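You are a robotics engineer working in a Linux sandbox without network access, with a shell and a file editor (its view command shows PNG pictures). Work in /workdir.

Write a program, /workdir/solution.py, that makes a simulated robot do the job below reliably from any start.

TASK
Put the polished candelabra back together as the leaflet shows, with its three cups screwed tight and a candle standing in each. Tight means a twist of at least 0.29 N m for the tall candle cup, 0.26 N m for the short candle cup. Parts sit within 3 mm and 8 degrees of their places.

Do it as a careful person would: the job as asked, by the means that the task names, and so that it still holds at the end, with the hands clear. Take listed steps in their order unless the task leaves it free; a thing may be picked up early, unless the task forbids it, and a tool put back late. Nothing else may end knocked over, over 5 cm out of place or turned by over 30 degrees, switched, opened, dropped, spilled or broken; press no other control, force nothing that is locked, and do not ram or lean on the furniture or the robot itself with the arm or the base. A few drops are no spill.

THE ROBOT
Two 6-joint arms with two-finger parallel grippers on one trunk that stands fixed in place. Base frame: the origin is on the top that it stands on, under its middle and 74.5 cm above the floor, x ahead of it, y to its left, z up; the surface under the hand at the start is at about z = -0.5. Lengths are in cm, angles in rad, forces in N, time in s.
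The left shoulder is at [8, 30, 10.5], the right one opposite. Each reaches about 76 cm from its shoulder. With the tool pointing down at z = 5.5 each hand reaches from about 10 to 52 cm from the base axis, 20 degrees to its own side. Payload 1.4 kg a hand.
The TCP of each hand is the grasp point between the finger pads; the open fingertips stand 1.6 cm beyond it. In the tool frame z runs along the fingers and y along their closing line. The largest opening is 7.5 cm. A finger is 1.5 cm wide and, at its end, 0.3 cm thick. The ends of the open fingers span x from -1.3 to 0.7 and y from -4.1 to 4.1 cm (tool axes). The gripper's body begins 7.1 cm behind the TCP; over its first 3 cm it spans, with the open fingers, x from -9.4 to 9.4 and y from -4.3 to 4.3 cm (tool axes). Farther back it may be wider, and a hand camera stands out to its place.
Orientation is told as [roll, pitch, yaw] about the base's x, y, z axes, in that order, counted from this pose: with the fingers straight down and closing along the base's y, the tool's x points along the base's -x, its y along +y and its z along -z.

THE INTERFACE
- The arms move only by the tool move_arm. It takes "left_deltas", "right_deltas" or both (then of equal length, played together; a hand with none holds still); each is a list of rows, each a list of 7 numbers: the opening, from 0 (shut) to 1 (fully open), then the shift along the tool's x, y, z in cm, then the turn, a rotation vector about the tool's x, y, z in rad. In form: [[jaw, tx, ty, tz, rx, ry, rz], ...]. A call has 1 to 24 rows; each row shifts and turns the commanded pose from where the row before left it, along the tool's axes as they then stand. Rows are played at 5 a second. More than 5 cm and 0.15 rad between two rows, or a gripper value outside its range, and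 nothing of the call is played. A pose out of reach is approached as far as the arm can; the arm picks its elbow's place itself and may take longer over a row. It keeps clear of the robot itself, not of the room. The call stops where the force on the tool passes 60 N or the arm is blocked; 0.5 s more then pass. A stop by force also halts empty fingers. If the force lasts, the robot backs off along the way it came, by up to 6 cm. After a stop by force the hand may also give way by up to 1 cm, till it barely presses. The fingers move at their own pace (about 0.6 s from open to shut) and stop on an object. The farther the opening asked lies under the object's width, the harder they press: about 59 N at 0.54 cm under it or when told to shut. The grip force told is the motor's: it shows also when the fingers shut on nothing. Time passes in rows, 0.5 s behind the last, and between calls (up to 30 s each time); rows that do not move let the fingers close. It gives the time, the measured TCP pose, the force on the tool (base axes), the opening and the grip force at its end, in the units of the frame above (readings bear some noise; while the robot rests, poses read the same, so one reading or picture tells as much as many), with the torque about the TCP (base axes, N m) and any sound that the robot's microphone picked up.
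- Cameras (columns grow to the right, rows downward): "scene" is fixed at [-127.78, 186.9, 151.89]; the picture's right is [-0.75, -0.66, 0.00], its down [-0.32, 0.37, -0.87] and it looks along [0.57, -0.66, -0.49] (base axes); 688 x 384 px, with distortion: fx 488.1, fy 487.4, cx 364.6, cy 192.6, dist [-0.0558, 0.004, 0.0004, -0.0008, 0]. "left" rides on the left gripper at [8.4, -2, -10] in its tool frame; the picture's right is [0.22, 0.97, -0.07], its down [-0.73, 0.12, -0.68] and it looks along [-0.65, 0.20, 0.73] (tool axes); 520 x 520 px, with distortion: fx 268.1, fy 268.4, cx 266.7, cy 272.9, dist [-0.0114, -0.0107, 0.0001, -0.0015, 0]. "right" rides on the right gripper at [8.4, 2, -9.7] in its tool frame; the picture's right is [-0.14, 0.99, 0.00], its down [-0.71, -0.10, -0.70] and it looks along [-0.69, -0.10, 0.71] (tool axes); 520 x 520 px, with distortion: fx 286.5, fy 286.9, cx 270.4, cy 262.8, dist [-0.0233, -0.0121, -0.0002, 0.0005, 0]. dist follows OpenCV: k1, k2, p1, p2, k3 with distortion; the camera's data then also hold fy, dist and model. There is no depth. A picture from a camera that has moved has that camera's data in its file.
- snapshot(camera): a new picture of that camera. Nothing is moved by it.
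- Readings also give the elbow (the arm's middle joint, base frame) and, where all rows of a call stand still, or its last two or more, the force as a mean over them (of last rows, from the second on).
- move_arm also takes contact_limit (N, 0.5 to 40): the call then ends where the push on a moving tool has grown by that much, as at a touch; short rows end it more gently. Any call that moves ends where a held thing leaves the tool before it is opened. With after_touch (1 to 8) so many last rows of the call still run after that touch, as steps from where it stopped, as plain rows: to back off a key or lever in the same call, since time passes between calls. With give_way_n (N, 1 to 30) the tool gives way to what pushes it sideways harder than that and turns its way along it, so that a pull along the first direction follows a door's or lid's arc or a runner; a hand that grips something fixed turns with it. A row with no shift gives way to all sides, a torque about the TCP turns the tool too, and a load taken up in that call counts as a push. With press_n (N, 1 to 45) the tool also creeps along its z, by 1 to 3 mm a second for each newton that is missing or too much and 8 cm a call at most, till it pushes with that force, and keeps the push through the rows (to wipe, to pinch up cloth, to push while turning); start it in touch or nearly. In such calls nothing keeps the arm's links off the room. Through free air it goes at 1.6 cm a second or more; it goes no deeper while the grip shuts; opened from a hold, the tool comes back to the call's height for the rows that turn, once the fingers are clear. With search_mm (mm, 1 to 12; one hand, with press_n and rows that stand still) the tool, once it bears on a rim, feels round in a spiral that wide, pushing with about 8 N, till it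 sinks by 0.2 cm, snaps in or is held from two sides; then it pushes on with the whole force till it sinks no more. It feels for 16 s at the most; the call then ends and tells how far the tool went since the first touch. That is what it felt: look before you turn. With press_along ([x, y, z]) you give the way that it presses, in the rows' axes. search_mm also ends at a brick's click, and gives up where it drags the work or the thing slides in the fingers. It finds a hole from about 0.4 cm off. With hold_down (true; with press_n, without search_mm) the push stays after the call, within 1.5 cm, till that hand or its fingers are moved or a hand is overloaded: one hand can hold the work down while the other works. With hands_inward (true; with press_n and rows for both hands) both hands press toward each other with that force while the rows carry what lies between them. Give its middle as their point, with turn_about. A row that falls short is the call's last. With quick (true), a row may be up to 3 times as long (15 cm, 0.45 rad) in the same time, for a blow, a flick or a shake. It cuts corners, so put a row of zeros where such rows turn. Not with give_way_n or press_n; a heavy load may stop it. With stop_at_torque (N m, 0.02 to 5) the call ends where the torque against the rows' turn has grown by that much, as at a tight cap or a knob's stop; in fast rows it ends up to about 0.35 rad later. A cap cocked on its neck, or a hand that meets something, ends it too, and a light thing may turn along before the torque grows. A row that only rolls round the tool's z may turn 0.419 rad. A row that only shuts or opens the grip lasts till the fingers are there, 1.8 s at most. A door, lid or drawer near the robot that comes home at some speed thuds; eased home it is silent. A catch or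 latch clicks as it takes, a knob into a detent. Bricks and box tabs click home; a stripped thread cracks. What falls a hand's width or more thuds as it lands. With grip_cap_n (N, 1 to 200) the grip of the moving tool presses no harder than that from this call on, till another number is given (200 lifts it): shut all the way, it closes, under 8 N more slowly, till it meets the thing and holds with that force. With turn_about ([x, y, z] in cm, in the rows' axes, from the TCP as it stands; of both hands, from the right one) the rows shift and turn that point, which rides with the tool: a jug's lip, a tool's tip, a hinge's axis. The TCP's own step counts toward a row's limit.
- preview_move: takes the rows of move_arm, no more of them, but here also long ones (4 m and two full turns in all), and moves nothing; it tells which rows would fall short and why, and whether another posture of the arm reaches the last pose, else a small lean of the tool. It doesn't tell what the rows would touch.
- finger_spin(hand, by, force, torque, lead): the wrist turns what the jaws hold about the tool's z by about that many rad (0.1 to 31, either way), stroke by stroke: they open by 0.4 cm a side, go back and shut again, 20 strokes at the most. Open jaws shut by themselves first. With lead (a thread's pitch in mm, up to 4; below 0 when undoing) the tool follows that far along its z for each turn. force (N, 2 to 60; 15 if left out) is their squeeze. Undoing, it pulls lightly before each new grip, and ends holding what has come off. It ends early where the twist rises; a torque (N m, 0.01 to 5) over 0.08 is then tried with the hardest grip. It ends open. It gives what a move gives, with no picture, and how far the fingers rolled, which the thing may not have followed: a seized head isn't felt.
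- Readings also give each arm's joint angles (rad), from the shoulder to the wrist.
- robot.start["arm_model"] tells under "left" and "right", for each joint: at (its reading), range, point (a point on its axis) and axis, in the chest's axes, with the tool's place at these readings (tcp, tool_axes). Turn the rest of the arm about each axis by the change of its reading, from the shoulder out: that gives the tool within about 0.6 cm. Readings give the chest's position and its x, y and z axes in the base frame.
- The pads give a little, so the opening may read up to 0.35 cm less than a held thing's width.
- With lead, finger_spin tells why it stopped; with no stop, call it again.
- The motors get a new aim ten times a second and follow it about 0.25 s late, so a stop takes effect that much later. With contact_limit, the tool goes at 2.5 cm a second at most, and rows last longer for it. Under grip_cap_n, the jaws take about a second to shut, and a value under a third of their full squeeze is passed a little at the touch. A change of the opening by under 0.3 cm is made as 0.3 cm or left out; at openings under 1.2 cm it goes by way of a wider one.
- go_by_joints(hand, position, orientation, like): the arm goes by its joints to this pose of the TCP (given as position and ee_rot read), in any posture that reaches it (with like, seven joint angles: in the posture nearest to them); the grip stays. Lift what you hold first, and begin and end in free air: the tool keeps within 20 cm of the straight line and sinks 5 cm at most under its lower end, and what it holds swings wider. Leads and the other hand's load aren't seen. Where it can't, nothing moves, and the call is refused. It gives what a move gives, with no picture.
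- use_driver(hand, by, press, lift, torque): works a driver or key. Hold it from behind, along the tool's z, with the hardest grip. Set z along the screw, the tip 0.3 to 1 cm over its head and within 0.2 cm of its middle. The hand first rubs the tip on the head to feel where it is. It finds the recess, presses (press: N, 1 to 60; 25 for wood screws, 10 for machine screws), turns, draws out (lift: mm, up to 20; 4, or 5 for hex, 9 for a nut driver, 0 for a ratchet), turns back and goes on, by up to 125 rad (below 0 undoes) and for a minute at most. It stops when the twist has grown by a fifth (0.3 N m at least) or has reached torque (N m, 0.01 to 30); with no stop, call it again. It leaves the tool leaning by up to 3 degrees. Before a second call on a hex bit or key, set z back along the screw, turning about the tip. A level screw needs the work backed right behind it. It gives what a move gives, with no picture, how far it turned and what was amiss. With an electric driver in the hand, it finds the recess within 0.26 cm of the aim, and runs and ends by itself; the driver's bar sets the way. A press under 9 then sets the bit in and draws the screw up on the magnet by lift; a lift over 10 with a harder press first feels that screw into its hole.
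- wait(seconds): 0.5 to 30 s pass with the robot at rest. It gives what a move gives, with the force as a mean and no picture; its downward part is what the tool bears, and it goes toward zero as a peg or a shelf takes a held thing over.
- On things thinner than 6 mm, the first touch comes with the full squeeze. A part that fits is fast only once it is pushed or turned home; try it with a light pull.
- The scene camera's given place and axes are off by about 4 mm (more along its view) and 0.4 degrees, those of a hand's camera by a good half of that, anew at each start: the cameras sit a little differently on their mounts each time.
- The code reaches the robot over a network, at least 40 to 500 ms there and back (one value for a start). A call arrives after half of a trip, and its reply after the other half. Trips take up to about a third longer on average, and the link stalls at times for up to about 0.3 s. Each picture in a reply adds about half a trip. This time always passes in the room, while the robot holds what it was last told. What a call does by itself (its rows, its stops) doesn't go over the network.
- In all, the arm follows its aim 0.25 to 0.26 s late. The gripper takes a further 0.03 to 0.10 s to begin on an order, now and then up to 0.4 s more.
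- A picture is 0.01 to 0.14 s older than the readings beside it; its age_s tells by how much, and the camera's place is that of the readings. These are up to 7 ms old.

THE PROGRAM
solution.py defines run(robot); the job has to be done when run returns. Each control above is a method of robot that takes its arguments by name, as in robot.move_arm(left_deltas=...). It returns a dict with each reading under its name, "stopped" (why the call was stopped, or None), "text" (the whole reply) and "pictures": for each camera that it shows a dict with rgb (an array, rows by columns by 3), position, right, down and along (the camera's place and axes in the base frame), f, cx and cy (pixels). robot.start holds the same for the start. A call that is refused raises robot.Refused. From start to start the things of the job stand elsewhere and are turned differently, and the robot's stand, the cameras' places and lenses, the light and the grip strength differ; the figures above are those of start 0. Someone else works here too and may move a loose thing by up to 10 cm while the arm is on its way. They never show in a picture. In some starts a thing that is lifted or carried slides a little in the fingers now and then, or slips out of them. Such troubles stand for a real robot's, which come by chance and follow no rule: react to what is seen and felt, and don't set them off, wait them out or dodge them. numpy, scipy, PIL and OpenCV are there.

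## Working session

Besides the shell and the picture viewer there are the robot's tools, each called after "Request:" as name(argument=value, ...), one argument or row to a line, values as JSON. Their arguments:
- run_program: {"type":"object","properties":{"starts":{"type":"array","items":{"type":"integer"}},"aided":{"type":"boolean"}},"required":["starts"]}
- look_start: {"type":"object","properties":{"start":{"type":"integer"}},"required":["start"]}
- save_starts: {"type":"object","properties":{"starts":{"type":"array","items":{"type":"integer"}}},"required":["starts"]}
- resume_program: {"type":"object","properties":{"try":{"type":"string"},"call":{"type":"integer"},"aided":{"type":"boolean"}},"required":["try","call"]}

Start 0 reads:
clock: 0.0
left_position: [39.97, 29.7, 11.39]
left_ee_rot: [-0.005, -0.008, 0.002]
left_ft_force: [0.3, -0.8, -0.6]
left_ft_torque: [0.01, 0.02, 0.02]
left_gripper_width: 7.5
left_grasp_force: 0.1
left_joint angles: [0.005, 0.428, 0.0, 1.347, 1.358, 1.566, 0.009]
left_elbow: [18.9, 29.9, 34.5]
right_position: [38.75, -21.92, 13.13]
right_ee_rot: [0.005, 0.002, 0.005]
right_ft_force: [-0.1, 0.3, 0.1]
right_ft_torque: [0.01, 0.0, 0.0]
right_gripper_width: 7.5
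right_grasp_force: 0.1
right_joint angles: [0.213, 0.428, 0.0, 1.279, 1.436, 1.566, 0.208]
right_elbow: [18.7, -27.28, 34.48]
chest position: [0.01, 0.01, 10.51]
chest axes: [[1.0, 0.0, 0.0], [0.0, 1.0, 0.0], [0.0, 0.0, 1.0]]
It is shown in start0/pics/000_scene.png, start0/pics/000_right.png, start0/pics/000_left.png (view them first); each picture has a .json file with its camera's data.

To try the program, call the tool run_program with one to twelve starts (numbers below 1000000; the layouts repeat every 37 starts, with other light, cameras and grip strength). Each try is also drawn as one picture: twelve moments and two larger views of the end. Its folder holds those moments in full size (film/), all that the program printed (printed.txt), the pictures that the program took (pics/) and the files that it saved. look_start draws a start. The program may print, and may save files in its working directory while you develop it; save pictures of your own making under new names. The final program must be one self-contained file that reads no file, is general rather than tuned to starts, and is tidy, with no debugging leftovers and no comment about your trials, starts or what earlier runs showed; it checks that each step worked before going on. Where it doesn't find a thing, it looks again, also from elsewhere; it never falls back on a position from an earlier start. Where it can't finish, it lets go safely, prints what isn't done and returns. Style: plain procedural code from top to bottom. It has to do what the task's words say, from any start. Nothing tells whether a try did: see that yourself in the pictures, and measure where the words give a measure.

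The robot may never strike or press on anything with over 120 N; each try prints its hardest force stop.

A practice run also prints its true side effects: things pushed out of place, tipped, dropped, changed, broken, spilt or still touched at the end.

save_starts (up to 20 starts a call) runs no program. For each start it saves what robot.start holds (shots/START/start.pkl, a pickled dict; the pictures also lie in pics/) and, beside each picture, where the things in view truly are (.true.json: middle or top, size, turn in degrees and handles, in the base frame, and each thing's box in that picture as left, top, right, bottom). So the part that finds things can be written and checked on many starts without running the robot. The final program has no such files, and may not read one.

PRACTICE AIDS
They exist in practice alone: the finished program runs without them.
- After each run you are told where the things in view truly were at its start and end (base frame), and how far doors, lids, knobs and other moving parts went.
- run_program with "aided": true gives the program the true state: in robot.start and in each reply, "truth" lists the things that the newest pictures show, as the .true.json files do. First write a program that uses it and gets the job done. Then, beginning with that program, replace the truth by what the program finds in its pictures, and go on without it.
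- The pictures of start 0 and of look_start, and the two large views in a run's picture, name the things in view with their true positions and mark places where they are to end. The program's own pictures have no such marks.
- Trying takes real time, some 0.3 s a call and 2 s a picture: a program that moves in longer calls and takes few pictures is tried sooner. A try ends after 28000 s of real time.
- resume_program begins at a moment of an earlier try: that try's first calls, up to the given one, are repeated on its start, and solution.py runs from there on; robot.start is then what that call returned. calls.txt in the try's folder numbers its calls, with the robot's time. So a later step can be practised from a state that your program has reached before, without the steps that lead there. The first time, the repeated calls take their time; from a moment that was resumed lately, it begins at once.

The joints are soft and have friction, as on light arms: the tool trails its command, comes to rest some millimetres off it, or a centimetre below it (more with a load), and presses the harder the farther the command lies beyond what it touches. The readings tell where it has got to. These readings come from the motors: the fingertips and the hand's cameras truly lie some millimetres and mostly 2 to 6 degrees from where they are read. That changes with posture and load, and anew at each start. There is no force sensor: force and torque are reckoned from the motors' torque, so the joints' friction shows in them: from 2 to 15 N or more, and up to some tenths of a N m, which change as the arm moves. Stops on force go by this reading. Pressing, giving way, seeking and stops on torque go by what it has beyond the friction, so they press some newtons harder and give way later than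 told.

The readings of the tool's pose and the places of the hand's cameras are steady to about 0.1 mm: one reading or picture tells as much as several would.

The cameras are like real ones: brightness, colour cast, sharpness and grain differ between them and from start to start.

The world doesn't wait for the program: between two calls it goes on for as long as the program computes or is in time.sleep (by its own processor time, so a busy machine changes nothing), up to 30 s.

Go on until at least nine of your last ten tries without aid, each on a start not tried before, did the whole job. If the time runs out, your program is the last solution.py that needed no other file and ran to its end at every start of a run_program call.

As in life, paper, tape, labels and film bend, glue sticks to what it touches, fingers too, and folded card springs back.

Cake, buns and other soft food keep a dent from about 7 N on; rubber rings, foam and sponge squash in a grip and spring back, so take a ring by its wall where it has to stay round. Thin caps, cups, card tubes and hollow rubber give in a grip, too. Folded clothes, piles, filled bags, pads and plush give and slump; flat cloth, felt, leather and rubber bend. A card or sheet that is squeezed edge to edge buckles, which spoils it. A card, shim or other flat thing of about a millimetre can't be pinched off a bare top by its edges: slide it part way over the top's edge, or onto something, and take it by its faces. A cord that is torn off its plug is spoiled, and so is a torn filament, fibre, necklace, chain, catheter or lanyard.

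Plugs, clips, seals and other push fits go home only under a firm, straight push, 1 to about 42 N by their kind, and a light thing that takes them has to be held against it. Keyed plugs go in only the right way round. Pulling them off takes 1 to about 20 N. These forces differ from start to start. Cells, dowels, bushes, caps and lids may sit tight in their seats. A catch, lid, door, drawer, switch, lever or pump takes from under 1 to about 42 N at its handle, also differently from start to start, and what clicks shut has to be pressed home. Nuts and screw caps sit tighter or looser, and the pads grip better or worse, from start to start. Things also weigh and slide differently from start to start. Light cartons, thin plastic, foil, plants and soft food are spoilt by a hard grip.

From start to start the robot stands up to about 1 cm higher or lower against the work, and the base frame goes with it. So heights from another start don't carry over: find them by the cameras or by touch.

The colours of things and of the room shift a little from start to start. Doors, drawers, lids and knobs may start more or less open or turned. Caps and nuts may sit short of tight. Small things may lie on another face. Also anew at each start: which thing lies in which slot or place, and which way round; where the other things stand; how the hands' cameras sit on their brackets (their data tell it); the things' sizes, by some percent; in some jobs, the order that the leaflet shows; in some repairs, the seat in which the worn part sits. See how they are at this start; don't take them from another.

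```bash
cd /workdir; ls -laR . | head -50; nproc; free -g; python3 -c "import cv2, scipy, numpy; print(cv2.__version__, scipy.__version__, numpy.__version__)"; cat start0/pics/*.json
```

```text
.:
total 16
drwxr-xr-x  4 agent agent 4096 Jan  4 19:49 .
drwxr-xr-x 22 root  root  4096 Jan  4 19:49 ..
drwxr-xr-x  2 agent agent 4096 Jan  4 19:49 pics
drwxr-xr-x  3 agent agent 4096 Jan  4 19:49 start0

./pics:
total 8
drwxr-xr-x 2 agent agent 4096 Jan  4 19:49 .
drwxr-xr-x 4 agent agent 4096 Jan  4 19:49 ..

./start0:
total 12
drwxr-xr-x 3 agent agent 4096 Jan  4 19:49 .
drwxr-xr-x 4 agent agent 4096 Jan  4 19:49 ..
drwxr-xr-x 2 agent agent 4096 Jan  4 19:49 pics

./start0/pics:
total 1196
drwxr-xr-x 2 agent agent   4096 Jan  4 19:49 .
drwxr-xr-x 3 agent agent   4096 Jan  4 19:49 ..
-rw-r--r-- 1 agent agent    274 Jan  1  1970 000_left.json
-rw-r--r-- 1 agent agent 371896 Jan  1  1970 000_left.png
-rw-r--r-- 1 agent agent    276 Jan  1  1970 000_right.json
-rw-r--r-- 1 agent agent 349550 Jan  1  1970 000_right.png
-rw-r--r-- 1 agent agent    277 Jan  1  1970 000_scene.json
-rw-r--r-- 1 agent agent 476420 Jan  1  1970 000_scene.png
2
               total        used        free      shared  buff/cache   available
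Mem:               3           0           3           0           0           3
Swap:              0           0           0
4.12.0 1.16.1 2.3.5
{"position": [31.42, 27.79, 21.23], "right": [-0.2226, 0.9732, 0.0587], "down": [0.7211, 0.1238, 0.6818], "along": [0.6562, 0.194, -0.7293], "f": 268.1, "cx": 266.7, "cy": 272.9, "fy": 268.4, "dist": [-0.0114, -0.0107, 0.0001, -0.0015, 0], "model": "radial", "age_s": 0.053}{"position": [30.31, -19.97, 22.79], "right": [0.1331, 0.9911, -0.001], "down": [0.7087, -0.0945, 0.6992], "along": [0.6929, -0.0938, -0.715], "f": 286.5, "cx": 270.4, "cy": 262.8, "fy": 286.9, "dist": [-0.0233, -0.0121, -0.0002, 0.0005, 0], "model": "radial", "age_s": 0.041}{"position": [-127.78, 186.9, 151.89], "right": [-0.7532, -0.6578, 0.0], "down": [-0.3227, 0.3695, -0.8714], "along": [0.5732, -0.6564, -0.4906], "f": 488.1, "cx": 364.6, "cy": 192.6, "fy": 487.4, "dist": [-0.0558, 0.004, 0.0004, -0.0008, 0], "model": "radial", "age_s": 0.114}
```

View /workdir/start0/pics/000_scene.png

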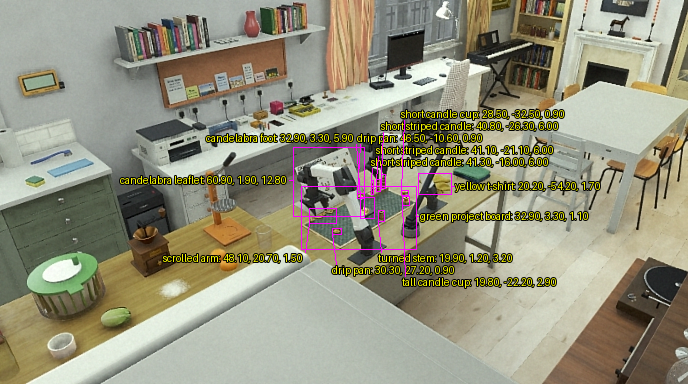

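View /workdir/start0/pics/000_right.png

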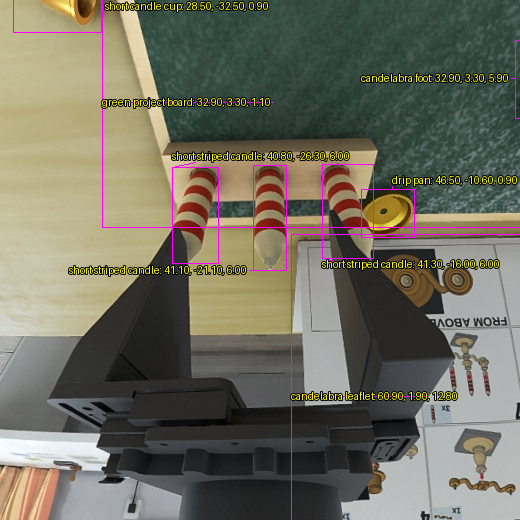

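View /workdir/start0/pics/000_left.png

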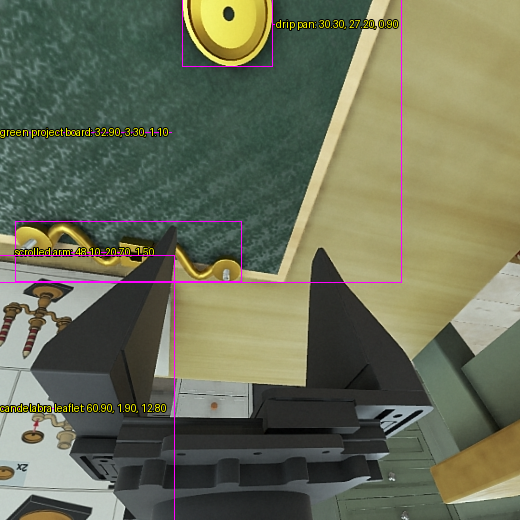

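Request:
save_starts(
  starts=[0,1,2,3,4,5,6,7,8,9,10,11],
)

```text
shots/0: start.pkl, pics/000_scene.true.json, pics/000_right.true.json, pics/000_left.true.json
shots/1: start.pkl, pics/000_scene.true.json, pics/000_right.true.json, pics/000_left.true.json
shots/2: start.pkl, pics/000_scene.true.json, pics/000_right.true.json, pics/000_left.true.json
shots/3: start.pkl, pics/000_scene.true.json, pics/000_right.true.json, pics/000_left.true.json
shots/4: start.pkl, pics/000_scene.true.json, pics/000_right.true.json, pics/000_left.true.json
shots/5: start.pkl, pics/000_scene.true.json, pics/000_right.true.json, pics/000_left.true.json
shots/6: start.pkl, pics/000_scene.true.json, pics/000_right.true.json, pics/000_left.true.json
shots/7: start.pkl, pics/000_scene.true.json, pics/000_right.true.json, pics/000_left.true.json
shots/8: start.pkl, pics/000_scene.true.json, pics/000_right.true.json, pics/000_left.true.json
shots/9: start.pkl, pics/000_scene.true.json, pics/000_right.true.json, pics/000_left.true.json
shots/10: start.pkl, pics/000_scene.true.json, pics/000_right.true.json, pics/000_left.true.json
shots/11: start.pkl, pics/000_scene.true.json, pics/000_right.true.json, pics/000_left.true.json
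```

Request:
look_start(
  start=1,
)

```text
clock: 0.0
left_position: [39.93, 29.71, 12.59]
left_ee_rot: [-0.005, -0.007, 0.002]
left_ft_force: [0.1, 0.4, -0.1]
left_ft_torque: [0.0, -0.03, 0.01]
left_gripper_width: 7.49
left_grasp_force: 0.0
left_joint angles: [0.005, 0.431, 0.0, 1.293, 1.41, 1.566, 0.007]
left_elbow: [19.02, 29.9, 34.49]
right_position: [39.82, -29.73, 13.12]
right_ee_rot: [0.003, -0.003, -0.001]
right_ft_force: [-0.1, 0.5, 0.6]
right_ft_torque: [0.0, 0.0, -0.01]
right_gripper_width: 7.49
right_grasp_force: 0.0
right_joint angles: [0.005, 0.433, 0.0, 1.272, 1.435, 1.567, 0.007]
right_elbow: [19.1, -29.9, 34.5]
chest position: [0.01, -0.01, 10.5]
chest axes: [[1.0, 0.0, 0.0], [0.0, 1.0, 0.0], [0.0, 0.0, 1.0]]
pictures: runs/002_start1/pics/000_scene.png, runs/002_start1/pics/000_right.png, runs/002_start1/pics/000_left.png
```

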